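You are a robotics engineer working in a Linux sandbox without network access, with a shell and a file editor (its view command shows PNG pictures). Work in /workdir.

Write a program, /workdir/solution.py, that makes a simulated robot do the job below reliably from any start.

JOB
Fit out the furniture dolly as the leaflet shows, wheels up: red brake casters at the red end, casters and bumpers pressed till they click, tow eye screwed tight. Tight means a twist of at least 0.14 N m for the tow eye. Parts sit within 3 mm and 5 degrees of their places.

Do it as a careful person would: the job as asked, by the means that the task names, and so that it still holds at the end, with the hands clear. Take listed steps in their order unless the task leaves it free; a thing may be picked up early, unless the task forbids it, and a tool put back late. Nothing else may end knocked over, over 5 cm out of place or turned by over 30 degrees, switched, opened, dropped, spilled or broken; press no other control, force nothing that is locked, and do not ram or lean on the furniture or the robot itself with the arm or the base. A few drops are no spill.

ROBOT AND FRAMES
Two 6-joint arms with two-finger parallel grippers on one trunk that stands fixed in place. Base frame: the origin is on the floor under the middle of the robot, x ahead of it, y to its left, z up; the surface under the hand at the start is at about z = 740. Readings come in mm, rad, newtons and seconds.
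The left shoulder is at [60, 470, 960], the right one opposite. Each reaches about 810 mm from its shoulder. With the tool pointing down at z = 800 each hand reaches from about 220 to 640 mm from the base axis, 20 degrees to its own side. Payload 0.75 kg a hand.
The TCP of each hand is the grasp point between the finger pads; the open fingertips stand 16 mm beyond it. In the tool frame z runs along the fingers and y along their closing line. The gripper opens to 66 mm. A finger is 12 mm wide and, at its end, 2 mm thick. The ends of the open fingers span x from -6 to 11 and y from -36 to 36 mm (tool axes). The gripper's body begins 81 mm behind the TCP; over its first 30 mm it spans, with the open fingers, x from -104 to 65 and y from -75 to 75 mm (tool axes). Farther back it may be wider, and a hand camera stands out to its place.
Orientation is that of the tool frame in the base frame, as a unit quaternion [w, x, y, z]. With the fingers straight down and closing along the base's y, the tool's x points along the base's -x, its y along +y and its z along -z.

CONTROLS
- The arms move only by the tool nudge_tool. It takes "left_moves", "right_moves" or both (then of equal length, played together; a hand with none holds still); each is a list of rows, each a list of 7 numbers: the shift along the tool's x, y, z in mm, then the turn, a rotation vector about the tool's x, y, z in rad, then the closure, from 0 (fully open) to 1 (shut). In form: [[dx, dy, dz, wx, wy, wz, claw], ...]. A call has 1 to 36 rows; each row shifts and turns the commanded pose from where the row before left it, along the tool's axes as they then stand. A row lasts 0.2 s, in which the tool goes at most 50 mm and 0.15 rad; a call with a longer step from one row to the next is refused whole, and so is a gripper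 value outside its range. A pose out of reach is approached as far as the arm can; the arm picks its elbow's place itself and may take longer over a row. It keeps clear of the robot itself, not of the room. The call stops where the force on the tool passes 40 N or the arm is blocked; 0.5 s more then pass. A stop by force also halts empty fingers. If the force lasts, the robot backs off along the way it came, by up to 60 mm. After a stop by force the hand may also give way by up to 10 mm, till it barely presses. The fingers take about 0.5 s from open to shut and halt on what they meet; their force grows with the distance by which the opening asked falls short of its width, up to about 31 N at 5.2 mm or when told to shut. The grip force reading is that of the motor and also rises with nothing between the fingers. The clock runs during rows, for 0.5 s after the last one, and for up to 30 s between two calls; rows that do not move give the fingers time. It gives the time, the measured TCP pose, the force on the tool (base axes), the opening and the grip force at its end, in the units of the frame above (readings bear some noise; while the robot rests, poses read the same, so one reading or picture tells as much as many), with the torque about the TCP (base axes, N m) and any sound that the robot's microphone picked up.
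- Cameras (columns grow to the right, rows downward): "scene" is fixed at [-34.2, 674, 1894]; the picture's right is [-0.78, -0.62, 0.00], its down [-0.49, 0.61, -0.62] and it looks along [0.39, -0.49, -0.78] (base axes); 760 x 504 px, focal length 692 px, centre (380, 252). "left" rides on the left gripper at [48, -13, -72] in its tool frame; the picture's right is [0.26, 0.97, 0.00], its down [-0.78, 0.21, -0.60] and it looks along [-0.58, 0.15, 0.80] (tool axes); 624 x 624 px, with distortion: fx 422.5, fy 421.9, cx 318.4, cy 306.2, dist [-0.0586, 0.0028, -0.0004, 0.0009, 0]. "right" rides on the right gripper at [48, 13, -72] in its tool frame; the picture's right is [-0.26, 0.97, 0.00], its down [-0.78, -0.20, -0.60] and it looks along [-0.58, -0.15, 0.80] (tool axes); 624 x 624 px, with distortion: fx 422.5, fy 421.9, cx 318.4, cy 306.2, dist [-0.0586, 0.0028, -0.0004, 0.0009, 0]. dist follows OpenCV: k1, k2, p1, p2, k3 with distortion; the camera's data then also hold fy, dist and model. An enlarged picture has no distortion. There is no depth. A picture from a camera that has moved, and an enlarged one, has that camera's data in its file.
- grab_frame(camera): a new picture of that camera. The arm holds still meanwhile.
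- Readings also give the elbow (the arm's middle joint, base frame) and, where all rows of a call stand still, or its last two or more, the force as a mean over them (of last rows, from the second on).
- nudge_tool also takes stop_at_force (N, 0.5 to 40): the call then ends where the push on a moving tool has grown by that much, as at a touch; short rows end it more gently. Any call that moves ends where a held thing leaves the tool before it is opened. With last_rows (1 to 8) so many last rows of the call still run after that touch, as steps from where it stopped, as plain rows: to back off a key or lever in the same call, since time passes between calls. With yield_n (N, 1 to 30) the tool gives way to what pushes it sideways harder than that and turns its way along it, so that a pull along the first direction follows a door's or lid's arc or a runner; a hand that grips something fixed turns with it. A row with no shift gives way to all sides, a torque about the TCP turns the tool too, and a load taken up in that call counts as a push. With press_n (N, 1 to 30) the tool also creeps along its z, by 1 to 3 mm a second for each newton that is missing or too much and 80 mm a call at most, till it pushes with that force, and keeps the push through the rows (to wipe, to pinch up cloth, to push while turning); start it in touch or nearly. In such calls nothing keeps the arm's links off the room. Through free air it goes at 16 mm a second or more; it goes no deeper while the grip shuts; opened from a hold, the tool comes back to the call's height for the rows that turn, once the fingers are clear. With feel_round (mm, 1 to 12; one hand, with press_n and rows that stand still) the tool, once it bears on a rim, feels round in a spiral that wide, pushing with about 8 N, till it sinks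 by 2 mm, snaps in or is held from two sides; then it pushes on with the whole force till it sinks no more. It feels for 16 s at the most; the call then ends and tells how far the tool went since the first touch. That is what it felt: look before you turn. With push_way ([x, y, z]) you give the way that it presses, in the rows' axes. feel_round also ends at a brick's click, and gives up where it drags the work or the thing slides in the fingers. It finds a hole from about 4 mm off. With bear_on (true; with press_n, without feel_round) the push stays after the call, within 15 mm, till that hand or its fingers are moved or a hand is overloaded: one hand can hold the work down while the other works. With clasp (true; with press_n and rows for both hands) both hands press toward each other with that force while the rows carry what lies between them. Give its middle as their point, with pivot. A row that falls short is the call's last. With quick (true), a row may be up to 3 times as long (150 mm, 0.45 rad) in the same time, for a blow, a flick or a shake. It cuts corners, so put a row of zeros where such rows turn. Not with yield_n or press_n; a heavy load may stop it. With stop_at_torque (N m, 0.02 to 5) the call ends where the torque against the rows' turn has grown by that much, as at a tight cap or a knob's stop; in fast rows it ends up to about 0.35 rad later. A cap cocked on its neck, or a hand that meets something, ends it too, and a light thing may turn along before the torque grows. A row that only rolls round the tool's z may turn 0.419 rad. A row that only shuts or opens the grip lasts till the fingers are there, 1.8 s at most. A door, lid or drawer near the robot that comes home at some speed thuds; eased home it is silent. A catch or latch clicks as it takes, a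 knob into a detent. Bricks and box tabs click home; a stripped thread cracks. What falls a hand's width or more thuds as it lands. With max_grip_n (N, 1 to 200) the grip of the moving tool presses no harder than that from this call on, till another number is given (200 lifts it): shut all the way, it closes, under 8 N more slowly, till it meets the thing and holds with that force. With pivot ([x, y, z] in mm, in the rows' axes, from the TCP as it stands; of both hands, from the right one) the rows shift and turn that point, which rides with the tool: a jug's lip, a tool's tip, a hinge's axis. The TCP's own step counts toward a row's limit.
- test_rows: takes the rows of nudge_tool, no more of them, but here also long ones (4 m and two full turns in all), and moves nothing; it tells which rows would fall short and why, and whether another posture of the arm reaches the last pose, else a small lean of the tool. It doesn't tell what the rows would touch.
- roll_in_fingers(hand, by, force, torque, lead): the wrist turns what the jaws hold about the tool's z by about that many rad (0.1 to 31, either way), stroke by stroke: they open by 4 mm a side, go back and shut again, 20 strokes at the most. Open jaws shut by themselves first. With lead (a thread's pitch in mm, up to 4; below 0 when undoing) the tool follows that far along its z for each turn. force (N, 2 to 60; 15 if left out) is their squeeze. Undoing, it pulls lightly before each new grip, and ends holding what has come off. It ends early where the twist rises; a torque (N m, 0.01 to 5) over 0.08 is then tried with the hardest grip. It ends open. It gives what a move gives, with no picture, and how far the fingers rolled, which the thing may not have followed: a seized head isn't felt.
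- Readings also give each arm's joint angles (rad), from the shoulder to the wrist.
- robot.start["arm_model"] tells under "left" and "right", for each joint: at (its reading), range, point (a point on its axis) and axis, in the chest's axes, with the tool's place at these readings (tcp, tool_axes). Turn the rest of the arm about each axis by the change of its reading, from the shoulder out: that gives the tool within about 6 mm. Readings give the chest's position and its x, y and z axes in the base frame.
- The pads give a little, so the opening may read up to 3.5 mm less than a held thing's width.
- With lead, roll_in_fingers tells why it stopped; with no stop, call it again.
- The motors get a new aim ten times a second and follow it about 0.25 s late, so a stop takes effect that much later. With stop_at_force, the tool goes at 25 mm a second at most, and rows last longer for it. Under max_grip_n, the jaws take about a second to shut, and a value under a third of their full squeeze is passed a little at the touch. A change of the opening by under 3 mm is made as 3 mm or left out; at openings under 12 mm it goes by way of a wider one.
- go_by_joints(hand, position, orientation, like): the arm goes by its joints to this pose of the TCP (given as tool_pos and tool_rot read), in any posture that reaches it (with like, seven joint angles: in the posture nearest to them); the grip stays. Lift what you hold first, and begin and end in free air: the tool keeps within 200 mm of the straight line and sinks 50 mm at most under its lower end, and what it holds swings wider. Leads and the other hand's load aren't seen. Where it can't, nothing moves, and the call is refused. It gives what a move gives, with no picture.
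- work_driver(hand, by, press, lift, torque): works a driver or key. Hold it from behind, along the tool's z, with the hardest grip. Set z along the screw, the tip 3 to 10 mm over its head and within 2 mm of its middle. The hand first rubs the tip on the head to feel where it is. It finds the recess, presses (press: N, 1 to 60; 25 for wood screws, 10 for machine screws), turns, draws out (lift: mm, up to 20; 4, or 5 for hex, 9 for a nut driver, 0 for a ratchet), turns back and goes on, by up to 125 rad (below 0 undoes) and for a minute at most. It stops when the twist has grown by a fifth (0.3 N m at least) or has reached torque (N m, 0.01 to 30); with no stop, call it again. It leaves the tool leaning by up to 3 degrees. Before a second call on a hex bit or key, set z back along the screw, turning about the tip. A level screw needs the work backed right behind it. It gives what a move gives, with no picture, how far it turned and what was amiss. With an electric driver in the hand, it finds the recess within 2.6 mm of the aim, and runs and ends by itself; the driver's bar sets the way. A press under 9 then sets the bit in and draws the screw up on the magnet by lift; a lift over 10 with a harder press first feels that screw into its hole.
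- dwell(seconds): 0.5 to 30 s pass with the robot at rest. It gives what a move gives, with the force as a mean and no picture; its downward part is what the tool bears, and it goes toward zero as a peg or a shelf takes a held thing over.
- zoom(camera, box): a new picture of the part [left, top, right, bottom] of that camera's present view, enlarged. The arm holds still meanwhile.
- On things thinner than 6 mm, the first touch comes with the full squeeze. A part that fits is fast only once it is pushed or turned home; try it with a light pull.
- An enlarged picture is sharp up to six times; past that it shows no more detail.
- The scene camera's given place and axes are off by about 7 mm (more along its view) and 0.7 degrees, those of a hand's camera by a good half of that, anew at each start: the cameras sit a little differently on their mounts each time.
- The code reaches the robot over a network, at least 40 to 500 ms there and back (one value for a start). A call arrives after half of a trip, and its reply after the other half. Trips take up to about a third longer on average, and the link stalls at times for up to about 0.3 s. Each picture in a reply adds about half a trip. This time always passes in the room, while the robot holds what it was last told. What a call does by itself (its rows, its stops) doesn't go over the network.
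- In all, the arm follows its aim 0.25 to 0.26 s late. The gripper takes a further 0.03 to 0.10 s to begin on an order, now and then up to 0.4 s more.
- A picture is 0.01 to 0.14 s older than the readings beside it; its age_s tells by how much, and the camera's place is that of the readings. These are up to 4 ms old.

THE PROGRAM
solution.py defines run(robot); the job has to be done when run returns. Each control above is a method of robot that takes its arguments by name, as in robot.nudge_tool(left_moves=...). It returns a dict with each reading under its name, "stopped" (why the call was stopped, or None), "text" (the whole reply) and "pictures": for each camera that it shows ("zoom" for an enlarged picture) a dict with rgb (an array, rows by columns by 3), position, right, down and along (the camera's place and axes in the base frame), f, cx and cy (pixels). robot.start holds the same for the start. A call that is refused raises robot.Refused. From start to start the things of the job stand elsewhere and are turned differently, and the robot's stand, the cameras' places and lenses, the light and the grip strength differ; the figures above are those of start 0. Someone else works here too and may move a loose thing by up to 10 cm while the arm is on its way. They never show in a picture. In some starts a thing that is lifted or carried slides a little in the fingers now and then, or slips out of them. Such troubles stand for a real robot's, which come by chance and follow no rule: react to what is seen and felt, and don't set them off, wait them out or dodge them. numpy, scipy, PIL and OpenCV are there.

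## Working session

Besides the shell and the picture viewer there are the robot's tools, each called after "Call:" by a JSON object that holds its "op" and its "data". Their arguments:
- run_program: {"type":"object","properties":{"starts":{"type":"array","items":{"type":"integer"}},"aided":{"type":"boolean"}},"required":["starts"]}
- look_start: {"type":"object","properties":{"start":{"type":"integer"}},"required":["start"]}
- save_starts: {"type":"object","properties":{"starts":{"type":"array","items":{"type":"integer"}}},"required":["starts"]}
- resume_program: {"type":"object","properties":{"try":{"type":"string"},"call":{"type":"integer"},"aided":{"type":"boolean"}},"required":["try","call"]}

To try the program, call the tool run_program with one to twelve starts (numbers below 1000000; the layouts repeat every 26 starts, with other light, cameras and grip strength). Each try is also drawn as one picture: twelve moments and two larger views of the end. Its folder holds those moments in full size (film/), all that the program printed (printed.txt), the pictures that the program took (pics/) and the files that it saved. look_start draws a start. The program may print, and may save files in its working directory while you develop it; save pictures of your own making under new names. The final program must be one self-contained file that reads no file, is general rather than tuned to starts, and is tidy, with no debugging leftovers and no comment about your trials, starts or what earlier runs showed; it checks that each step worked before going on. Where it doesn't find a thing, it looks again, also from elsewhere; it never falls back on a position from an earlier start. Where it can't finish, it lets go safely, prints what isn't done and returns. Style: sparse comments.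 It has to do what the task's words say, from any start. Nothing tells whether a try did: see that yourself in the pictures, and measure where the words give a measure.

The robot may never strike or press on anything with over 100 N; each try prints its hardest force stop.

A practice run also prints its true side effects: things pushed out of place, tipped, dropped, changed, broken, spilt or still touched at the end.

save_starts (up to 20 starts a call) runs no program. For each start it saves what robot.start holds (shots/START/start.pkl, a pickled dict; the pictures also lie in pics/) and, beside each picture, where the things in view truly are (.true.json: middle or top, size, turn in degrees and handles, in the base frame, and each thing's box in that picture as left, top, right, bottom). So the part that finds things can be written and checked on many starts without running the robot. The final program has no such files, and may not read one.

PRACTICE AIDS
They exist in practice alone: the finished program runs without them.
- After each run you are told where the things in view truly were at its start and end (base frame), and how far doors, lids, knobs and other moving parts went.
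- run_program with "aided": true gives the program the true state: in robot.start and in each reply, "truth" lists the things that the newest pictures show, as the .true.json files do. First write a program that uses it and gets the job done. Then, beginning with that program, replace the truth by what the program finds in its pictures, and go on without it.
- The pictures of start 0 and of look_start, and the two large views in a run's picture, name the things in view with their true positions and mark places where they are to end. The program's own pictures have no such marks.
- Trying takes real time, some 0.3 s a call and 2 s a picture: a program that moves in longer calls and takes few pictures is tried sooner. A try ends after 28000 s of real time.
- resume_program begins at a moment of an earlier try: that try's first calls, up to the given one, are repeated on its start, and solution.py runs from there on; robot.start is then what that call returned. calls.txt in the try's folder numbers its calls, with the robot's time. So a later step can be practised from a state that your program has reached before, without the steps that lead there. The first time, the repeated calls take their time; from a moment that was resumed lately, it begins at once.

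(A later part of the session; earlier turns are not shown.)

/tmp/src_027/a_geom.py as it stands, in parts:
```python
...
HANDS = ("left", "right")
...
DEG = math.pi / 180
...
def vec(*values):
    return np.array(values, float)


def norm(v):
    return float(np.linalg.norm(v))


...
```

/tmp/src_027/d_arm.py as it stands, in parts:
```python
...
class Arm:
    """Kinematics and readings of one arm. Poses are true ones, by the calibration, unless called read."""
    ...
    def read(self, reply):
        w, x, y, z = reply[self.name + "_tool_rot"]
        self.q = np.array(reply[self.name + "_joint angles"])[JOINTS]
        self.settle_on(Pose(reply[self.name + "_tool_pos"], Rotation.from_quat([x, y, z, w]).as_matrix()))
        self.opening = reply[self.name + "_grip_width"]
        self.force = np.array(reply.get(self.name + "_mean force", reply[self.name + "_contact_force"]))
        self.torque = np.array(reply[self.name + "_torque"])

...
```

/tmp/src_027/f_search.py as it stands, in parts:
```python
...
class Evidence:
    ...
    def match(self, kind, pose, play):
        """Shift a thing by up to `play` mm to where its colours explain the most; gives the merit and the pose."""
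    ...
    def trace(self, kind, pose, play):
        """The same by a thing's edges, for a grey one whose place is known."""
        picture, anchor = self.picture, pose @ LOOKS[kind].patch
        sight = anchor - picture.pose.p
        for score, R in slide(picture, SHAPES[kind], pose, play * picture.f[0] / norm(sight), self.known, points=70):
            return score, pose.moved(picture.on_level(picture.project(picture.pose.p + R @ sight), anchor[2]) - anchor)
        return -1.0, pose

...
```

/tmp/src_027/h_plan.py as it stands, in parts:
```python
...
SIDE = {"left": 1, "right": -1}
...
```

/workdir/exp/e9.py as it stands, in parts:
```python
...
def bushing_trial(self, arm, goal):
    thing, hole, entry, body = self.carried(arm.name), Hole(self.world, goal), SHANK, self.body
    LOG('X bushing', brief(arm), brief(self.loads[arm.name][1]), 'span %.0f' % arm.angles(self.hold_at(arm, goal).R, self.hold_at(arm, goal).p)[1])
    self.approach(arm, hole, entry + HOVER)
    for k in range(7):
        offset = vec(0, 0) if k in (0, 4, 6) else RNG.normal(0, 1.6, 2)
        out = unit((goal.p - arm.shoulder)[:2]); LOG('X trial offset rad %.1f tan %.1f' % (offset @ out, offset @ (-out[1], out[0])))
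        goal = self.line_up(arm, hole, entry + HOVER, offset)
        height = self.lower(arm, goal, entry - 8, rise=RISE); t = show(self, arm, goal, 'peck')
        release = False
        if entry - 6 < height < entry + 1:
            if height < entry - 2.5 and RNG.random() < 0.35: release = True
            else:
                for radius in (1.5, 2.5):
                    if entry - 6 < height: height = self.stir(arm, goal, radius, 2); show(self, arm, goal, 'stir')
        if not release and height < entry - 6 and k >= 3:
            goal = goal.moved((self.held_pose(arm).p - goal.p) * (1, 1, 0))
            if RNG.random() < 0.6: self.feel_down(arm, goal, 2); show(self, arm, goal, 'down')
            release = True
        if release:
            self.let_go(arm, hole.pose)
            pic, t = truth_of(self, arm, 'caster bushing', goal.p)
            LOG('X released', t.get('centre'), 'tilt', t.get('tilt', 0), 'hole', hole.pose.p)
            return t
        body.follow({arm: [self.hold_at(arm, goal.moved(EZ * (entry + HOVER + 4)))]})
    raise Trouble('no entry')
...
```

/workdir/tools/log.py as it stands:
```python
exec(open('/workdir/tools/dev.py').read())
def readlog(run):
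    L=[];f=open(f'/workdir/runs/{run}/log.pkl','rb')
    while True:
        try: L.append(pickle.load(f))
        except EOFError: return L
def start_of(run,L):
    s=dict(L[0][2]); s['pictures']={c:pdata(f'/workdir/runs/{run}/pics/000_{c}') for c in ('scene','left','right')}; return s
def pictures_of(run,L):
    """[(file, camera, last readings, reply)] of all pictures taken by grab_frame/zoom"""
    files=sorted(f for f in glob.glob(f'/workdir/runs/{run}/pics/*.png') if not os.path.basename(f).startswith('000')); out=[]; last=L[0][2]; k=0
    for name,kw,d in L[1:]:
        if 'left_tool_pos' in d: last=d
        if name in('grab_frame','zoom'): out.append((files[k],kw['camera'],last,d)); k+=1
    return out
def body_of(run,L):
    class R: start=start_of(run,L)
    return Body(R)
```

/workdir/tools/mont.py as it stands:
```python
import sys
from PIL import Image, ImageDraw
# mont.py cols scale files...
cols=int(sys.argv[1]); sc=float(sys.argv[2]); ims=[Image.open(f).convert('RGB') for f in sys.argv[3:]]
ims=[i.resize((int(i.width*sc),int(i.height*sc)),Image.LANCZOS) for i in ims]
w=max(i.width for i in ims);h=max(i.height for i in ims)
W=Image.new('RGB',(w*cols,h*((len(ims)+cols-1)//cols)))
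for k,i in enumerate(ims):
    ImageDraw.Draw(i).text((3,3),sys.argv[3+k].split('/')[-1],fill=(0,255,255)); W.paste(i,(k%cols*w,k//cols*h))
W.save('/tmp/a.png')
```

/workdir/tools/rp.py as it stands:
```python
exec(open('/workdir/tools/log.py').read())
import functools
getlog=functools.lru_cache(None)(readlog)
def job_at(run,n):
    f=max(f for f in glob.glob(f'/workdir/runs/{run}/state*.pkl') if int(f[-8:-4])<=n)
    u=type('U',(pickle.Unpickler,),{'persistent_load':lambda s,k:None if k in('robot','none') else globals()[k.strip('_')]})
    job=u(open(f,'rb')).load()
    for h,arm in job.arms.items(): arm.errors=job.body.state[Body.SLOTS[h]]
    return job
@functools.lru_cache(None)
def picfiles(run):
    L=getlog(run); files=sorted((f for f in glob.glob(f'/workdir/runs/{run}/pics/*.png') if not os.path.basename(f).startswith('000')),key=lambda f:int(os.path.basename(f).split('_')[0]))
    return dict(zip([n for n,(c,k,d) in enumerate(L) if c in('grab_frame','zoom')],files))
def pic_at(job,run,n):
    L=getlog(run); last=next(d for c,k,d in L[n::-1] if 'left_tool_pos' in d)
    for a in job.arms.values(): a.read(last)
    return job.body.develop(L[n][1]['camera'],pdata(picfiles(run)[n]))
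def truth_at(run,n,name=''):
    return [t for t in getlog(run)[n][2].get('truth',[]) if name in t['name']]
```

View /tmp/a.png

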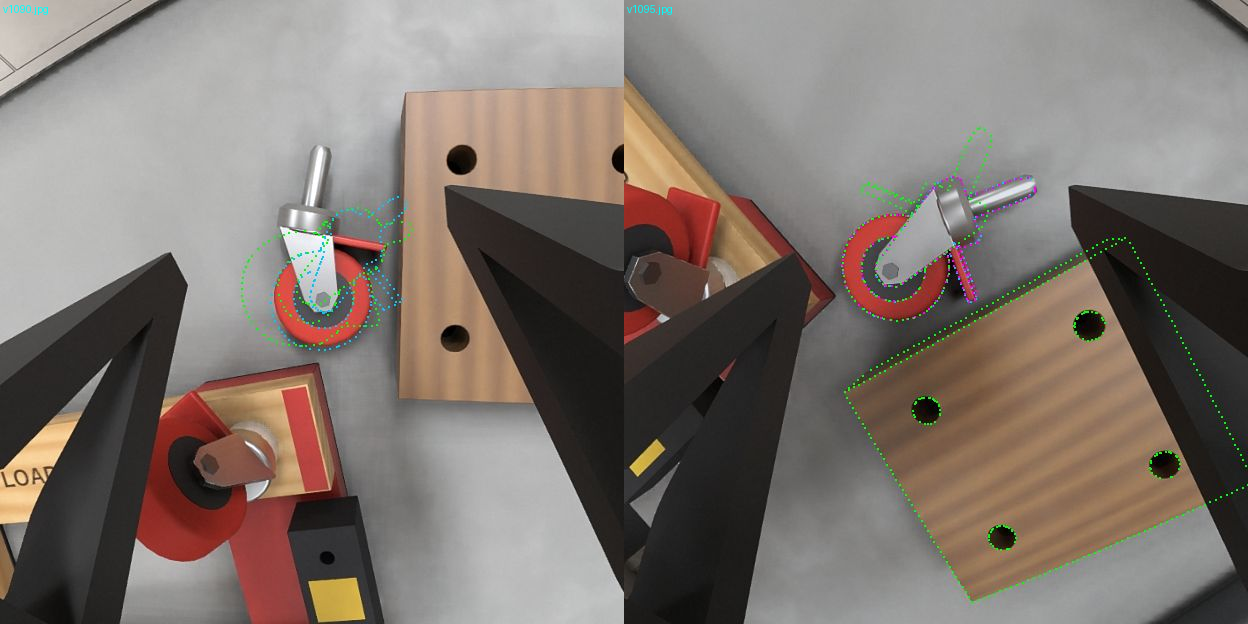

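```bash
cd /workdir; cat > /tmp/d6.py <<'E'
exec(open('/workdir/tools/dev.py').read()); exec(open('/workdir/tools/rp.py').read())
import re,collections
rows=[]
for f in sorted(glob.glob('/workdir/runs/02[1268]_*/trace.txt')):
    run=f.split('/')[-2]; L=readlog(run); lines=open(f).read().split('\n'); kind=None
    arms={h:Arm(h,start) for h in HANDS} if 0 else None
    for i,l in enumerate(lines):
        m=re.match(r'\s*(\d+)\s+\d+ ( *)(\S+) (.*)',l)
        if not m: continue
        if m[3]=='===': kind=m[4].split()[1]
        if m[3] in('press_home','drop_in','screw_in') and '=' not in m[4]:
            hand={'L':'left','R':'right'}[m[4][0]]; n0=int(m[1]); span=None; tries=0; res='?'
            for l2 in lines[i+1:]:
                m2=re.match(r'\s*(\d+)\s+\d+ ( *)(\S+) ?(.*)',l2)
                if not m2: continue
                if m2[3]=='lower' and span is None:
                    d=L[int(m2[1])][2]; w,x,y,z=d[hand+'_tool_rot']; R=Rotation.from_quat([x,y,z,w]).as_matrix()
                    span=norm(np.array(d[hand+'_tool_pos'])-199.7*R[:,2]-vec(60,470*SIDE[hand],960))
                if len(m2[2])<=len(m[2]) and m2[3] not in('HEARD','STOPPED','.'): res=(m2[3]+m2[4])[-12:]; break
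            if span: rows.append((kind,span,int(m2[1])-n0,res,run))
for kind in ('bumper','eye','bushing','plain','brake'):
    for lo,hi in ((0,500),(500,550),(550,570),(570,580),(580,588),(588,594),(594,620)):
        r=[x for x in rows if x[0]==kind and lo<=x[1]<hi]
        if r: print(kind,lo,hi,len(r),'median calls',np.median([x[2] for x in r]),'mean %.0f'%np.mean([x[2] for x in r]),'bad',[(x[3][-8:],x[4][:3]+x[4][9:]) for x in r if 'True' not in x[3]])
E
python3 /tmp/d6.py; python3 - <<'E'
exec(open('/workdir/tools/log.py').read())
L=readlog('028_start25')
for n in range(138,146):
    c,k,d=L[n]
    if 'left_tool_pos' in d: print(n,c,d['left_tool_pos'],d['left_joint angles'],d.get('stopped'),d['right_tool_pos'],[x for x in d if x not in L[10][2] and x not in L[11][2]])
E
grep -n "^14[01]" runs/028_start25/calls.txt | cut -c1-400
```

```text
bumper 0 500 17 median calls 16.0 mean 16 bad []
bumper 500 550 19 median calls 15.0 mean 16 bad [('0) None)', '02821')]
bumper 550 570 5 median calls 15.0 mean 15 bad [('e= False', '021105')]
bumper 570 580 5 median calls 17.0 mean 16 bad []
bumper 580 588 4 median calls 15.5 mean 16 bad []
eye 0 500 4 median calls 92.0 mean 94 bad []
eye 500 550 9 median calls 96.0 mean 95 bad []
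eye 550 570 5 median calls 92.0 mean 93 bad []
eye 570 580 2 median calls 98.0 mean 98 bad []
eye 580 588 2 median calls 82.5 mean 82 bad [('come_up', '02823')]
eye 588 594 1 median calls 110.0 mean 110 bad []
eye 594 620 2 median calls 60.0 mean 60 bad [('0) None)', '021105')]
bushing 0 500 38 median calls 15.5 mean 17 bad []
bushing 500 550 39 median calls 16.0 mean 22 bad [('ty_hands', '02639')]
bushing 550 570 11 median calls 17.0 mean 22 bad []
bushing 570 580 5 median calls 16.0 mean 19 bad []
bushing 580 588 1 median calls 16.0 mean 16 bad []
plain 0 500 12 median calls 17.0 mean 21 bad [('0) None)', '021115'), ('e= False', '021115')]
plain 500 550 16 median calls 19.5 mean 24 bad []
plain 550 570 8 median calls 21.0 mean 21 bad []
plain 570 580 6 median calls 19.5 mean 48 bad [('0) None)', '02821'), ('ty_hands', '02821')]
plain 580 588 3 median calls 18.0 mean 18 bad []
brake 0 500 15 median calls 18.0 mean 19 bad []
brake 500 550 17 median calls 17.0 mean 21 bad []
brake 550 570 2 median calls 18.0 mean 18 bad []
brake 570 580 3 median calls 19.0 mean 19 bad []
brake 580 588 2 median calls 18.5 mean 18 bad []
138 nudge_tool [327.0, 13.9, 852.3] [1.332, 0.679, 0.0, 1.52, -1.054, 1.056, -1.208] None [290.2, -435.7, 963.3] ['left hand out of reach, approached as far as the arm can']
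140 nudge_tool [326.6, 13.8, 850.6] [1.332, 0.681, 0.0, 1.524, -1.058, 1.051, -1.204] None [290.1, -435.7, 963.3] ['left hand out of reach, approached as far as the arm can']
141 nudge_tool [326.6, 13.8, 850.5] [1.332, 0.681, 0.0, 1.524, -1.058, 1.051, -1.204] None [290.0, -435.8, 963.3] ['left hand out of reach, approached as far as the arm can']
142 nudge_tool [326.6, 13.8, 850.5] [1.332, 0.681, 0.0, 1.524, -1.059, 1.051, -1.203] None [289.9, -435.8, 963.3] ['left hand out of reach, approached as far as the arm can']
143 nudge_tool [326.6, 13.9, 850.5] [1.332, 0.681, 0.0, 1.524, -1.059, 1.051, -1.203] None [289.9, -435.8, 963.3] ['left hand out of reach, approached as far as the arm can']
144 nudge_tool [326.6, 13.9, 850.5] [1.332, 0.681, 0.0, 1.524, -1.059, 1.051, -1.201] None [289.9, -435.7, 963.4] ['left hand out of reach, approached as far as the arm can']
145 nudge_tool [326.6, 13.9, 850.5] [1.332, 0.681, 0.0, 1.524, -1.059, 1.051, -1.201] None [289.8, -435.7, 963.4] []
140:140 401.1 s nudge_tool
141:141 401.9 s nudge_tool
```

```bash
cd /workdir; sed -n 1,148p src/e_body.py; sed -n 177,210p src/e_body.py; cat tools/p.py
```

```text
# ---------------------------------------------------------------- both arms, the cameras and their calibration

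def downward(yaw, tilt=0.0):
    """Fingers down with the camera looking along `yaw`; a tilt swings the fingers that way too."""
    return turn(EZ * yaw) @ turn(-EY * tilt) @ np.diag([-1.0, 1.0, -1.0])


def outline_mask(picture, scene, margin):
    mask = np.zeros(picture.hidden.shape, np.uint8)
    for solids, pose in scene:
        for solid in solids:
            ends = picture.pose.inv() @ pose @ solid.ends
            seen = (ends[:, :1] + np.linspace(0, 1, 9)[:, None] * (ends[:, 1:] - ends[:, :1])).reshape(-1, 3)
            seen = seen[np.all(np.abs(seen[:, :2]) < 1.5 * seen[:, 2:], 1)]
            if len(seen) > 2:
                cv2.fillConvexPoly(mask, cv2.convexHull(np.rint(picture.pixels(seen)).astype(np.int32)), 1)
    return cv2.dilate(mask, np.ones((2 * margin + 1,) * 2, np.uint8)) > 0


def colour_cast(picture):
    rgb = picture.rgb[::4, ::4].reshape(-1, 3)
    rgb = rgb[(rgb.min(1) > 60) & (rgb.max(1) < 245)]
    gains = np.ones(3)
    for width in (0.3, 0.15, 0.08):
        tint = rgb * gains / (rgb * gains).mean(1, keepdims=True)
        plain = np.ptp(tint, axis=1) < width
        if plain.sum() > 300:
            gains /= np.median(tint[plain], 0)
    return gains.astype(np.float32)


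class Trouble(Exception):
    """A step did not go as it should."""


class Lost(Trouble):
    """The frame or a block is not where it was, or the hand has met something unforeseen."""


class Body:
    ARM_DOUBT = np.r_[vec(0.8, 1, 1.2, 2.5, 2.5, 2.5) * DEG, [6] * 3, 3, 3, 7, [0.3 * DEG] * 3]
    SCENE_DOUBT = np.r_[5, 5, 9, [0.5 * DEG] * 3]
    FRAME_DOUBT = vec(60, 60, 15 * DEG)
    SLOTS = {"left": slice(0, 15), "right": slice(15, 30), "scene": slice(30, 36), "frame": slice(36, 39)}

    def __init__(self, robot):
        self.robot = robot
        self.arms = {name: Arm(name, robot.start) for name in HANDS}
        self.state = np.zeros(39)
        self.cov = np.diag(np.r_[self.ARM_DOUBT, self.ARM_DOUBT, self.SCENE_DOUBT, self.FRAME_DOUBT] ** 2)
        for name, arm in self.arms.items():
            arm.errors = self.state[self.SLOTS[name]]
        self.first_pictures = robot.start["pictures"]
        self.gains = {name: colour_cast(Picture(data)) for name, data in self.first_pictures.items()}
        self.clicks = 0                    # parts heard to snap in, less those heard to pop out

    @property
    def frame(self):
        return flat(*self.state[self.SLOTS["frame"]])

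    def reset_frame(self, pose, shift, spin):
        slot = self.SLOTS["frame"]
        self.state[slot] = (*pose.p[:2], pose.yaw)
        self.cov[slot], self.cov[:, slot] = 0, 0
        self.cov[slot, slot] = np.diag(vec(shift, shift, spin * DEG) ** 2)

    def doubt_frame(self, shift, spin):
        slot = self.SLOTS["frame"]
        self.cov[slot, slot] += np.diag(vec(shift, shift, spin * DEG) ** 2)

    def doubt_arm(self, arm, shift):
        """The readings are off by a little more or less in each posture."""
        slot = np.arange(len(self.state))[self.SLOTS[arm.name]][6:9]
        self.cov[slot, slot] += shift ** 2

    def call(self, control, **arguments):
        try:
            reply = getattr(self.robot, control)(**arguments)
        except self.robot.Refused as refusal:
            for arm in self.arms.values():
                arm.lose_aim()
            raise Trouble(str(refusal)) from refusal
        if "left_tool_pos" in reply:
            for arm in self.arms.values():
                arm.read(reply)
        self.clicks += str(reply.get("heard")).count("snap") - str(reply.get("heard")).count("pop")
        return reply

    def play(self, moves, **options):
        """Play rows for one arm or both; gives the reason if they were stopped."""
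        count = max(map(len, moves.values()))
        for first in range(0, count, 36):
            rows = {arm.name + "_moves": (rows + arm.still(count - len(rows)))[first:first + 36] for arm, rows in moves.items()}
            stopped = self.call("nudge_tool", **rows, **options)["stopped"]
            if stopped:
                for arm in moves:
                    arm.lose_aim()
                return stopped

    def follow(self, routes):
        moves = {}
        for arm, poses in routes.items():
            path = [arm.q]
            for pose in poses:
                line = arm.line(path[-1], arm.solve(pose))
                path += line + line[-1:]
            moves[arm] = arm.rows(path[1:])
        stopped = self.play(moves)
        if stopped:
            raise (Trouble if "left the tool" in stopped else Lost)(stopped)
        for arm in routes:
            arm.rested_freely()

    def trim(self, arm, pose, point=(0, 0, 12), sideways=0.8, upright=1.5, tries=4):
        """Work off what is left between the tool and a pose nearby, as seen at a point that rides with the tool."""
        for _ in range(tries):
            at = arm.tool @ point
            miss = np.r_[pose @ point - at, gap(pose, arm.tool)[3:]]
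            landed = miss[2] < -4 and arm.force[2] > 18
            if landed or norm(miss[:2]) < sideways and abs(miss[2]) < upright and norm(miss[3:]) < 1.2 * DEG:
                return
            weights, options = vec(1, 1, 0.8 / upright, 35, 35, 35), []
            J = arm.jacobian(arm.q, at) * weights[:, None]
            for used in ([0, 1, 2, 3, 4, 5], [0, 2, 3, 4, 5], [0, 3, 4, 5], [3, 4, 5]):
                step = np.zeros(6)
                step[used] = np.linalg.solve(J[:, used].T @ J[:, used] + 30 * np.eye(len(used)), J[:, used].T @ (miss * weights))
                options.append((norm(J @ step - miss * weights) ** 2 + 0.35 * len(used), step))
            self.play({arm: arm.rows([arm.q + min(options, key=lambda option: option[0])[1]]) + arm.still(1)})
            arm.rested_freely()

    def grip(self, opening, *arms):
        """Set the fingers; an opening of 0 grips. Before they let go, the push is taken off."""
        moves = {}
        for arm in arms:
            moves[arm] = arm.relaxed() + arm.still(2) if arm.claw == 1 and opening else []
            arm.claw = max(1 - opening / OPENING, 0)
            moves[arm] += arm.still(3)
        self.play(moves)

    def camera_pose(self, picture, state):
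        errors = state[self.SLOTS[picture.camera]]
        if picture.camera == "scene":
            return picture.given @ Pose(errors[:3], turn(errors[3:]))
        arm = self.arms[picture.camera]
        return arm.tool_at(picture.q, errors) @ arm.mount(errors)


    def learn(self, picture, fit, placed, noise):
        """Kalman update from a fit of something whose pose follows from the state."""
        def miss(state):
            return gap(picture.pose @ self.camera_pose(picture, state).inv() @ placed(state), fit.pose)

        information = np.linalg.solve(4 * np.eye(6) + fit.information @ noise, fit.information)
        before, state = self.state.copy(), self.state.copy()
        for _ in range(2):
            left = miss(state)
            H = np.stack([(miss(state + 1e-5 * e) - left) / 1e-5 for e in np.eye(len(state))], 1)
            gain = self.cov @ H.T @ np.linalg.solve(np.eye(6) + information @ H @ self.cov @ H.T, information)
            innovation = H @ (state - before) - left
            state = before + gain @ innovation
        surprise = innovation @ np.linalg.solve(np.eye(6) + information @ H @ self.cov @ H.T, information) @ innovation
        return state, self.cov - gain @ H @ self.cov, surprise

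    def accept(self, state, cov):
        self.state[:], self.cov = state, (cov + cov.T) / 2

    def calibrate_mount(self, picture):
        arm, slot = self.arms[picture.camera], self.SLOTS[picture.camera]
        picture.rgb = np.maximum(picture.rgb, 0.45 * np.percentile(picture.rgb, 85))
        picture.hidden[:] = False
        picture.hidden[440:] = True
        cov = about(spread((4, 4, 8), 0.3, axes=picture.pose.R), picture.tool.p - picture.pose.p)
        guesses = [picture.tool.moved(picture.pose.R[:, 2] * depth) for depth in range(-20, 21, 5)]
        fit = locate(picture, finger_shapes(picture.opening), guesses, cov, 66, tries=4)
        if fit.score > 0.4:
            self.accept(*self.learn(picture, fit, lambda state: arm.tool_at(picture.q, state[slot]), spread(0.3, 1.0))[:2])
        self.aim(picture)
        return fit
# kinematic dry run of the job's planning on the offline worlds (/tmp/worldN.pkl from tools/t2.py)
exec(open('/workdir/tools/fake.py').read())
def lean(g): return '%d%s'%(round(math.atan2(-g.tool.R[2,0],-g.tool.R[2,2])/DEG) if abs(g.tool.R[2,1])<.5 else 999,'r' if g.width==33.2 else '')
class Dry(Job):
    def __init__(s,n):
        L=readlog(f'019_start{n}')
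        class R: start=start_of(f'019_start{n}',L)
        super().__init__(R); w=s.world; s.out=[]
        things,w.front,w.left,w.clear,w.beyond,state=pickle.load(open(f'/tmp/world{n}.pkl','rb')); s.body.state[:]=state
        w.things=[Thing(k,Pose(p,R)) for k,p,R in things]; w.leeway=70; w.first_yaw=s.body.frame.yaw
    def survey(s): pass
    def search(s,*a): pass
    def make_room_for(s,a): pass
    def recover(s,t): s.out.append('TROUBLE '+str(t)); s.loads={}; s.fails=getattr(s,'fails',0)+1; assert s.fails<2, ' '.join(s.out)
    def lift(s,*a): pass
    def push_along(s,arm,goal,path,force): arm.q=path[-1]; s.out.append('DRAW s%.0f'%arm.angles(arm.tool.R,arm.tool.p)[1])
    def let_go(s,arm,pose): t,g=s.loads.pop(arm.name); s.world.settle(t,pose); s.out.append('>(%d,%d,%d/%d)'%(*pose.p[:2],pose.p[2]-TABLE,pose.yaw/DEG))
    def take(s,*a): s.grasp(*a)
    def grasp(s,thing,goals,mounting):
        c,h,g=Route(s.world,thing,goals(),mounting).first()
        if not np.isfinite(c): raise Trouble('unreachable %s %s'%(thing.kind,thing.pose.p))
        s.loads[h]=thing,g; s.out.append('%s%s%s(%.1f)'%('' if mounting else 'aside:'+thing.kind[:3],h[0].upper(),lean(g),c)); arm=s.arms[h]; arm.q=arm.solve(thing.pose@g.tool); return arm
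    def set_down(s,arm,pose):
        t,g=s.loads.pop(arm.name); s.world.settle(t,pose); s.out.append('>(%d,%d,%d/%d)'%(*pose.p[:2],pose.p[2]-TABLE,tilt_of(pose.R)/DEG))
    def hand_over(s,giver,pose,taken):
        t,g=s.loads.pop(giver.name); s.loads[OTHER[giver.name]]=t,taken; s.out.append('='+OTHER[giver.name][0].upper()+lean(taken))
    def press_home(s,arm,goal,seat):
        tool=s.hold_at(arm,goal); t,g=s.loads.pop(arm.name); s.world.settle(t,goal); s.out.append('s%.0f;'%arm.angles(tool.R,tool.p)[1]); return True
    drop_in=screw_in=press_home
    def screw_on(s,thing,seat): s.out.append('screw_on'); return True
    def slide_frame(s,shift):
        d=shift.path[-1].p-shift.path[0].p; s.out.append('SHIFT[%d,%d,%d]'%(*d[:2],(shift.path[-1].yaw-shift.path[0].yaw)/DEG)); s.body.reset_frame(shift.path[-1],1,1)
    def fill_one(s,step):
        if step[0].kind!=getattr(s,'k',0): s.k=step[0].kind; s.out.append('\n   '+s.k[:6]+':')
        super().fill_one(step)
if __name__=='__main__':
  for n in map(int,sys.argv[1:]):
    j=Dry(n); t0=time.process_time()
    try: j.work()
    except (AssertionError,Gone) as e: j.out.append('FAILED %s'%(e if isinstance(e,Gone) else ''))
    print('==',n,'layout',n%26,'cpu %.0f'%(time.process_time()-t0),' '.join(j.out),flush=True)
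```

```bash
cd /workdir; cat > /tmp/d7.py <<'E'
exec(open('/workdir/tools/dev.py').read()); exec(open('/workdir/tools/rp.py').read())
import re,collections
allw=[];keys=collections.Counter()
for f in sorted(glob.glob('/workdir/runs/02[01268]_*/trace.txt')):
    run=f.split('/')[-2]; L=readlog(run); prev=-9
    for n,(c,k,d) in enumerate(L):
        for x in d: keys[re.sub('left|right','*',x)]+=1
        if 'left_tool_pos' not in d: continue
        for hand in HANDS:
            w,x,y,z=d[hand+'_tool_rot']; R=Rotation.from_quat([x,y,z,w]).as_matrix(); wr=np.array(d[hand+'_tool_pos'])-199.7*R[:,2]
            bad=any(x.startswith(hand+' hand out') for x in d)
            allw.append((wr[0],wr[1]*SIDE[hand],wr[2],bad))
            if bad:
                span=norm(wr-vec(60,470*SIDE[hand],960))
                if n-prev>6: print(run,n,hand,'wrist',wr.round(),'span %.0f'%span,np.round(np.array(d[hand+'_joint angles'])/DEG), [str(d[x])[:40] for x in d if x.startswith(hand+' hand out')])
                prev=n
print([k for k in keys.items() if k[1]<3000])
a=np.array(allw); s=a[(a[:,0]<230)&(a[:,1]<200)&(a[:,3]==0)]
print(np.unique((s[:,:3]/15).round()*15,axis=0)[:60].astype(int).tolist())
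E
python3 /tmp/d7.py
```

```text
021_start105 498 left wrist [158.  23. 973.] span 458 [ 78.  37.   0.  93. -41.  49.  99.] ['row 1 (row 1: the arm would meet the rob']
021_start109 41 right wrist [ 337.    5. 1209.] span 603 [ 60.  50.   0.  21. -12. 115. 105.] ['row 8 (row 8: joint 3, 5 at its end (1 i']
021_start114 31 right wrist [ 489. -139. 1229.] span 605 [ 38.  49.   0.  18.  -1. 114. -92.] ['row 8 (row 8: the arm is stretched; shor']
026_start39 342 left wrist [119. -45. 962.] span 518 [ 83.  48.   0.  74. -56.  58. 106.] ['row 6 (row 6: the arm would meet the rob']
026_start39 365 left wrist [118. -44. 962.] span 517 [ 83.  47.   0.  74. -55.  59. 105.] ['row 6 (row 6: the arm would meet the rob']
026_start39 374 left wrist [121. -45. 962.] span 518 [ 83.  48.   0.  74. -55.  58. 105.] ['row 2 (row 2: the arm would meet the rob']
026_start39 382 left wrist [118. -44. 963.] span 517 [ 84.  47.   0.  74. -56.  58. 106.] ['row 5 (row 5: the arm would meet the rob']
026_start39 415 left wrist [118. -45. 962.] span 519 [ 83.  48.   0.  74. -56.  58. 106.] ['row 7 (row 7: the arm would meet the rob']
026_start39 438 left wrist [116. -47. 962.] span 520 [ 84.  48.   0.  73. -56.  58. 106.] ['row 7 (row 7: the arm would meet the rob']
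026_start39 451 left wrist [119. -40. 963.] span 513 [ 83.  47.   0.  75. -56.  58. 107.] ['row 6 (row 6: the arm would meet the rob']
026_start39 464 left wrist [116. -46. 962.] span 519 [ 84.  48.   0.  73. -56.  59. 106.] ['row 6 (row 6: the arm would meet the rob']
026_start39 477 left wrist [117. -42. 962.] span 515 [ 84.  47.   0.  75. -56.  58. 107.] ['row 7 (row 7: the arm would meet the rob']
026_start39 490 left wrist [120. -45. 963.] span 519 [ 83.  48.   0.  73. -56.  58. 105.] ['row 5 (row 5: the arm would meet the rob']
026_start45 73 right wrist [ 452.  -45. 1137.] span 605 [  47.   59.    0.   18.  -11.   96. -133.] ['row 30 (row 30: the arm is stretched; sh']
026_start92 226 right wrist [188.  18. 971.] span 505 [ 75.  44.   0.  78. -17.  60. -67.] ['row 24 (row 24: the arm would meet the r']
028_start23 33 right wrist [ 502. -129. 1193.] span 605 [ 38.  53.   0.  17.  -0. 110. -93.] ['row 5 (row 5: the arm is stretched; shor']
028_start23 401 right wrist [ 507. -139. 1197.] span 605 [ 36.  52.   0.  18.   3. 110. -89.] ['row 5 (row 5: the arm is stretched; shor']
028_start25 20 left wrist [ 344.  -35. 1134.] span 604 [ 61.  58.   0.  19. -12. 107. 108.] ['row 10 (row 10: joint 3 at its end (1 is']
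028_start25 138 left wrist [173.   6. 980.] span 478 [ 76.  39.   0.  87. -60.  61. -69.] ['row 6 (row 6: the arm would meet the rob']
028_start25 197 left wrist [158.   8. 894.] span 476 [ 78.  49.   0.  88. -76.  63. 128.] ['row 3 (row 3: the arm would meet the rob']
[('arm_model', 30), ('3.05 times; it has an f, cx and cy of its own', 2), ('2.47 times; it has an f, cx and cy of its own', 1), ('1.88 times; it has an f, cx and cy of its own', 1), ('heard', 154), ('stopped in row 12 (* hand)', 2), ('2.91 times; it has an f, cx and cy of its own', 1), ('2.35 times; it has an f, cx and cy of its own', 1), ('1.85 times; it has an f, cx and cy of its own', 1), ('stopped in row 7 (* hand)', 9), ('stopped in row 3 (* hand)', 9), ('1.99 times; it has an f, cx and cy of its own', 1), ('2.53 times; it has an f, cx and cy of its own', 4), ('3.10 times; it has an f, cx and cy of its own', 1), ('1.97 times; it has an f, cx and cy of its own', 4), ('2.52 times; it has an f, cx and cy of its own', 20), ('3.09 times; it has an f, cx and cy of its own', 4), ('2.23 times; it has an f, cx and cy of its own', 1), ('2.82 times; it has an f, cx and cy of its own', 1), ('3.45 times; it has an f, cx and cy of its own', 1), ('1.60 times; it has an f, cx and cy of its own', 34), ('2.06 times; it has an f, cx and cy of its own', 12), ('stops so far', 1833), ('stopped in row 9 (* hand)', 1), ('stopped in row 8 (* hand)', 5), ('stopped in row 6 (* hand)', 14), ('stopped in row 1 (* hand)', 2), ('stopped in row 33 (* hand)', 1), ('stopped in row 5 (* hand)', 5), ('stopped in row 2 (* hand)', 8), ('2.05 times; it has an f, cx and cy of its own', 4), ('2.50 times; it has an f, cx and cy of its own', 3), ('2.55 times; it has an f, cx and cy of its own', 21), ('2.11 times; it has an f, cx and cy of its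 own', 21), ('stopped in row 4 (* hand)', 3), ('2.13 times; it has an f, cx and cy of its own', 1), ('2.33 times; it has an f, cx and cy of its own', 4), ('2.83 times; it has an f, cx and cy of its own', 1), ('* hand out of reach, approached as far as the arm can', 58), ('2.84 times; it has an f, cx and cy of its own', 4), ('2.90 times; it has an f, cx and cy of its own', 1), ('3.52 times; it has an f, cx and cy of its own', 1), ('1.51 times; it has an f, cx and cy of its own', 1), ('2.07 times; it has an f, cx and cy of its own', 2), ('2.62 times; it has an f, cx and cy of its own', 1), ('stopped in row 23 (* hand)', 1), ('1.62 times; it has an f, cx and cy of its own', 1), ('2.10 times; it has an f, cx and cy of its own', 1), ('2.59 times; it has an f, cx and cy of its own', 1), ('2.78 times; it has an f, cx and cy of its own', 4), ('2.34 times; it has an f, cx and cy of its own', 7), ('1.94 times; it has an f, cx and cy of its own', 5), ('1.59 times; it has an f, cx and cy of its own', 1), ('2.20 times; it has an f, cx and cy of its own', 2), ('2.81 times; it has an f, cx and cy of its own', 1), ('2.68 times; it has an f, cx and cy of its own', 3), ('2.29 times; it has an f, cx and cy of its own', 1), ('1.95 times; it has an f, cx and cy of its own', 2), ('1.86 times; it has an f, cx and cy of its own', 1), ('1.81 times; it has an f, cx and cy of its own', 1), ('3.34 times; it has an f, cx and cy of its own', 1), ('2.85 times; it has an f, cx and cy of its own', 2), ('2.38 times; it has an f, cx and cy of its own', 1), ('3.32 times; it has an f, cx and cy of its own', 7), ('2.77 times; it has an f, cx and cy of its own', 1), ('2.24 times; it has an f, cx and cy of its own', 1), ('1.75 times; it has an f, cx and cy of its own', 3), ('4.75 times; it has an f, cx and cy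 of its own', 1), ('4.34 times; it has an f, cx and cy of its own', 1), ('3.73 times; it has an f, cx and cy of its own', 1), ('stopped in row 13 (* hand)', 1), ('3.11 times; it has an f, cx and cy of its own', 1), ('1.92 times; it has an f, cx and cy of its own', 1), ('3.14 times; it has an f, cx and cy of its own', 1), ('3.02 times; it has an f, cx and cy of its own', 1), ('2.60 times; it has an f, cx and cy of its own', 1), ('3.04 times; it has an f, cx and cy of its own', 1), ('2.61 times; it has an f, cx and cy of its own', 1), ('2.22 times; it has an f, cx and cy of its own', 1), ('1.46 times; it has an f, cx and cy of its own', 2), ('2.00 times; it has an f, cx and cy of its own', 2), ('1.67 times; it has an f, cx and cy of its own', 2), ('2.27 times; it has an f, cx and cy of its own', 1), ('2.86 times; it has an f, cx and cy of its own', 1), ('2.32 times; it has an f, cx and cy of its own', 1), ('2.97 times; it has an f, cx and cy of its own', 1), ('stopped in row 11 (* hand)', 3), ('1.68 times; it has an f, cx and cy of its own', 2), ('2.99 times; it has an f, cx and cy of its own', 2), ('2.25 times; it has an f, cx and cy of its own', 1), ('1.87 times; it has an f, cx and cy of its own', 1), ('1.64 times; it has an f, cx and cy of its own', 6), ('2.93 times; it has an f, cx and cy of its own', 1), ('2.44 times; it has an f, cx and cy of its own', 1), ('1.96 times; it has an f, cx and cy of its own', 2), ('2.09 times; it has an f, cx and cy of its own', 5), ('3.33 times; it has an f, cx and cy of its own', 2), ('2.70 times; it has an f, cx and cy of its own', 2), ('2.69 times; it has an f, cx and cy of its own', 3), ('2.04 times; it has an f, cx and cy of its own', 3), ('2.43 times; it has an f, cx and cy of its own', 1), ('the * wrist leant on something, up to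 6 N', 4), ('the * wrist leant on something, up to 7 N', 2)]
[[75, -15, 975], [120, -45, 960], [120, -45, 975], [120, -45, 990], [120, -45, 1005], [120, -45, 1020], [135, 90, 1035], [135, 135, 1095], [135, 150, 1095], [150, -30, 1035], [150, -15, 1035], [150, 0, 900], [150, 15, 975], [150, 15, 1035], [150, 60, 960], [150, 120, 1110], [150, 135, 1095], [150, 135, 1110], [150, 150, 1095], [150, 150, 1110], [165, -60, 1020], [165, -30, 990], [165, -30, 1005], [165, -30, 1020], [165, 0, 930], [165, 15, 900], [165, 15, 975], [165, 15, 990], [165, 30, 975], [165, 30, 990], [165, 30, 1005], [165, 45, 975], [165, 75, 915], [165, 75, 930], [165, 75, 945], [165, 75, 960], [165, 135, 990], [165, 135, 1005], [165, 135, 1020], [180, -75, 975], [180, -75, 990], [180, -60, 975], [180, -45, 975], [180, -45, 990], [180, -45, 1005], [180, -45, 1020], [180, -30, 975], [180, -30, 990], [180, -30, 1005], [180, -30, 1020], [180, -15, 975], [180, -15, 1035], [180, 0, 975], [180, 15, 990], [180, 15, 1065], [180, 45, 1050], [180, 75, 1020], [180, 120, 1110], [180, 135, 975], [180, 135, 990]]
```

```bash
cd /workdir; tr() { awk -v a=$2 -v b=$3 '$1>=a && $1<=b' runs/028_start$1/trace.txt; }; tr 21 700 1060 | grep -E "next|first|stir|plain caster 0|enter|!!|to 23" | cut -c1-125 | awk 'NR<75'; python3 tools/mont.py 3 0.8 runs/028_start21/v0658.jpg runs/028_start21/v0660.jpg runs/028_start21/v0672.jpg
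```

```text
 700 1338   . plain caster 0.63/172 moved [-1.2  0.3  0.3] 2deg true[-6, 6, 1]/1
 700 1338   . plain caster 0.63/175 moved [-1.3  0.4  0.4] 2deg true[-5, 6, 1]/1
 700 1338   . plain caster 0.64/178 moved [-13.6   7.5  -1.9] 37deg true[-5, 6, 1]/1
 700 1338  next right = (3.4 goal (311,212,51|77/0) None)
 700 1338   enter R (311,212,51|77/0)
 702 1348     . plain caster 0.45/98 moved [ 0.8 -2.2 -3.4] 1deg true[-8, 8, -3]/2
 702 1348     . plain caster 0.53/104 moved [ 1.   1.  -2.9] 6deg true[-8, 5, -3]/2
 702 1348     . plain caster 0.54/98 moved [-1.5 -5.5 -7.5] 9deg true[-8, 2, -1]/2
 704 1351    . plain caster 0.57/122 moved [-1.7 -2.7  0.5] 7deg true[-7, 7, -3]/4
 704 1351    . plain caster 0.59/125 moved [-1.8 -3.1  0.9] 8deg true[-7, 8, -3]/4
 704 1351    . plain caster 0.53/98 moved [-3.4 -9.8 -4.9] 25deg true[-8, 2, 0]/4
 707 1356    . plain caster 0.62/130 moved [-0.4 -1.5  0.5] 1deg true[-7, 9, -3]/3
 707 1356    . plain caster 0.59/120 moved [-0.9 -2.3 -0.3] 6deg true[-7, 9, -2]/3
 707 1356    . plain caster 0.60/120 moved [ -4.6 -17.4  -2.4] 40deg true[-7, 9, -2]/3
 710 1363    lower to 23.0 f0: rad 3.3 tan -0.0 h 32.9 1.0deg F [1.4 2.4 4.9] open 25.4
 715 1372    stir: rad 3.1 tan 0.2 h 32.7 1.0deg F [-0.1 -2.1  6.2] open 25.4
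 720 1377    . plain caster 0.62/126 moved [-0.3 -0.8  0.3] 1deg true[-7, 9, -4]/3
 720 1377    . plain caster 0.62/126 moved [-0.4 -1.   0.4] 1deg true[-7, 9, -4]/3
 720 1377    . plain caster 0.57/97 moved [-1.7 -6.1 -3.1] 14deg true[-9, 2, -2]/3
 723 1385    lower to 23.0 f0: rad 3.9 tan 1.6 h 33.2 1.1deg F [-1.6 -2.3  5.9] open 25.4
 727 1392    stir: rad 4.3 tan 1.4 h 33.1 1.2deg F [2.4 2.  7.2] open 25.4
 733 1399    . plain caster 0.58/120 moved [-0.3 -0.5  0.4] 1deg true[-7, 9, -4]/3
 733 1399    . plain caster 0.61/121 moved [-0.3 -0.6  0.4] 1deg true[-7, 9, -4]/3
 733 1399    . plain caster 0.55/89 moved [-1.  -3.9 -4.1] 7deg true[-8, 2, 0]/3
 736 1404    . plain caster 0.55/106 moved [ 0.3  0.5 -1. ] 2deg true[-7, 9, -2]/4
 736 1404    . plain caster 0.59/110 moved [ 1.3  5.  -2.2] 4deg true[-7, 5, -1]/4
 736 1404    . plain caster 0.60/116 moved [ -2.9 -11.8  -2.4] 33deg true[-7, 7, -2]/4
 739 1411    lower to 23.0 f0: rad 1.2 tan 1.2 h 32.0 0.7deg F [ -6.8 -15.4   7.7] open 25.4
 743 1419    stir: rad 3.7 tan 1.0 h 32.1 1.1deg F [1.4 1.  8.2] open 25.4
 748 1424    . plain caster 0.55/113 moved [-0.2 -0.3  0.4] 2deg true[-7, 9, -2]/4
 748 1424    . plain caster 0.57/115 moved [-0.2 -0.3  0.5] 2deg true[-7, 8, -2]/4
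 748 1424    . plain caster 0.56/115 moved [ -4.2 -16.1  -0.7] 37deg true[-7, 8, -2]/4
 751 1431    lower to 23.0 f0: rad 1.5 tan 1.8 h 32.3 0.5deg F [ -5.8 -12.3   6.7] open 25.4
 755 1439    stir: rad 1.7 tan 0.7 h 32.3 0.4deg F [1.7 0.4 7.9] open 25.4
 760 1444    . plain caster 0.55/107 moved [ 0.2  0.5 -0.4] 1deg true[-7, 8, -2]/6
 760 1444    . plain caster 0.56/108 moved [-0.1  0.1 -0.2] 2deg true[-6, 8, -2]/6
 760 1444    . plain caster 0.48/83 moved [-2.6 -3.9 -6.9] 3deg true[-7, 3, 3]/6
 763 1451    lower to 23.0 f0: rad 2.2 tan 0.8 h 31.9 0.9deg F [-4.  -8.6  6.6] open 25.4
 767 1459    stir: rad 2.2 tan 0.9 h 32.0 0.6deg F [ -4.6 -11.    6.7] open 25.4
 772 1464    . plain caster 0.59/111 moved [ 0.   0.2 -0.2] 1deg true[-7, 8, -2]/6
 772 1464    . plain caster 0.57/110 moved [-0.   0.2 -0.1] 1deg true[-7, 8, -2]/6
 772 1464    . plain caster 0.56/108 moved [ -2.7 -11.8  -3.4] 31deg true[-8, 5, -1]/6
 775 1471    lower to 23.0 f0: rad 2.9 tan 2.1 h 31.4 0.8deg F [-4.3 -8.1  5.8] open 25.4
 779 1479    stir: rad 3.3 tan 2.1 h 31.4 1.1deg F [1.6 2.  5.9] open 25.4
 784 1484    . plain caster 0.55/108 moved [0.2 0.2 0. ] 1deg true[-7, 8, -1]/7
 784 1484    . plain caster 0.58/113 moved [0.2 0.1 0.1] 1deg true[-7, 8, -1]/7
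 784 1484    . plain caster 0.57/106 moved [-2.3 -8.7 -4. ] 24deg true[-8, 3, 0]/7
 787 1492    lower to 23.0 f0: rad 1.8 tan 0.2 h 31.4 0.7deg F [-2.8 -5.7  6. ] open 25.4
 791 1499    stir: rad 3.1 tan 0.3 h 31.3 1.0deg F [1.9 2.8 8.7] open 25.4
 796 1504    . plain caster 0.55/107 moved [-0.3 -0.7  0.3] 1deg true[-7, 8, -2]/5
 796 1504    . plain caster 0.55/110 moved [-0.4 -0.6  0.3] 2deg true[-7, 8, -2]/5
 796 1504    . plain caster 0.55/89 moved [-1.7 -6.1 -2.2] 11deg true[-8, 2, -2]/5
 799 1509    . plain caster 0.56/104 moved [0.1 0.2 0. ] 0deg true[-7, 8, -1]/8
 799 1509    . plain caster 0.54/101 moved [0.  0.1 0.1] 0deg true[-7, 8, -1]/8
 799 1509    . plain caster 0.57/103 moved [-2.2 -8.1 -4. ] 25deg true[-8, 3, 0]/8
 802 1516    lower to 23.0 f0: rad 3.0 tan 1.8 h 31.6 0.9deg F [-0.1  0.1  5.7] open 25.4
 806 1524    stir: rad 2.5 tan 1.7 h 31.3 0.8deg F [3.3 5.5 8.1] open 25.4
 811 1530    . plain caster 0.57/112 moved [0.3 0.7 0. ] 1deg true[-7, 8, -2]/8
 811 1530    . plain caster 0.56/109 moved [ 0.3  0.7 -0. ] 1deg true[-7, 8, -2]/8
 811 1530    . plain caster 0.57/104 moved [-1.9 -7.6 -3.7] 23deg true[-8, 3, 0]/8
 814 1534    . plain caster 0.55/103 moved [-0.1 -0.1  0.1] 0deg true[-7, 8, -1]/8
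 814 1534    . plain caster 0.54/100 moved [ 1.3  3.6 -1.1] 6deg true[-8, 5, 0]/8
 814 1534    . plain caster 0.57/102 moved [-2.3 -8.5 -4.1] 25deg true[-8, 3, 0]/8
 817 1541    lower to 23.0 f0: rad 2.5 tan -0.4 h 30.0 0.8deg F [-0.1 -0.5  4.3] open 25.4
 820 1546    lower to 23.8 f3: rad 2.4 tan -1.1 h 29.8 0.8deg F [-0.9 -4.4  8.6] open 25.4
 821 1549    stir: rad 2.8 tan -1.3 h 29.9 0.7deg F [1.8 2.  7.4] open 25.4
 822 1550    lower to 23.9 f0: rad 2.5 tan -1.4 h 30.0 0.7deg F [-1.2 -4.3  4.8] open 25.4
 826 1554    . plain caster 0.52/104 moved [-0.  -0.3  1. ] 0deg true[-7, 7, -1]/6
 826 1554    . plain caster 0.54/108 moved [-0.4 -0.9  1.3] 3deg true[-7, 8, -1]/6
 826 1554    . plain caster 0.53/91 moved [-2.1 -6.8 -1. ] 11deg true[-8, 3, -1]/6
 829 1559    . plain caster 0.52/96 moved [-0.4 -0.7  0.3] 0deg true[-7, 8, -2]/8
 829 1559    . plain caster 0.54/100 moved [ 1.1  2.9 -0.5] 5deg true[-8, 5, -1]/8
 829 1559    . plain caster 0.55/100 moved [ -3.1 -11.8  -2.5] 30deg true[-8, 5, -1]/8
 832 1566    lower to 23.0 f0: rad 2.1 tan 1.4 h 31.6 0.8deg F [-3.  -7.2  6.3] open 25.4
```

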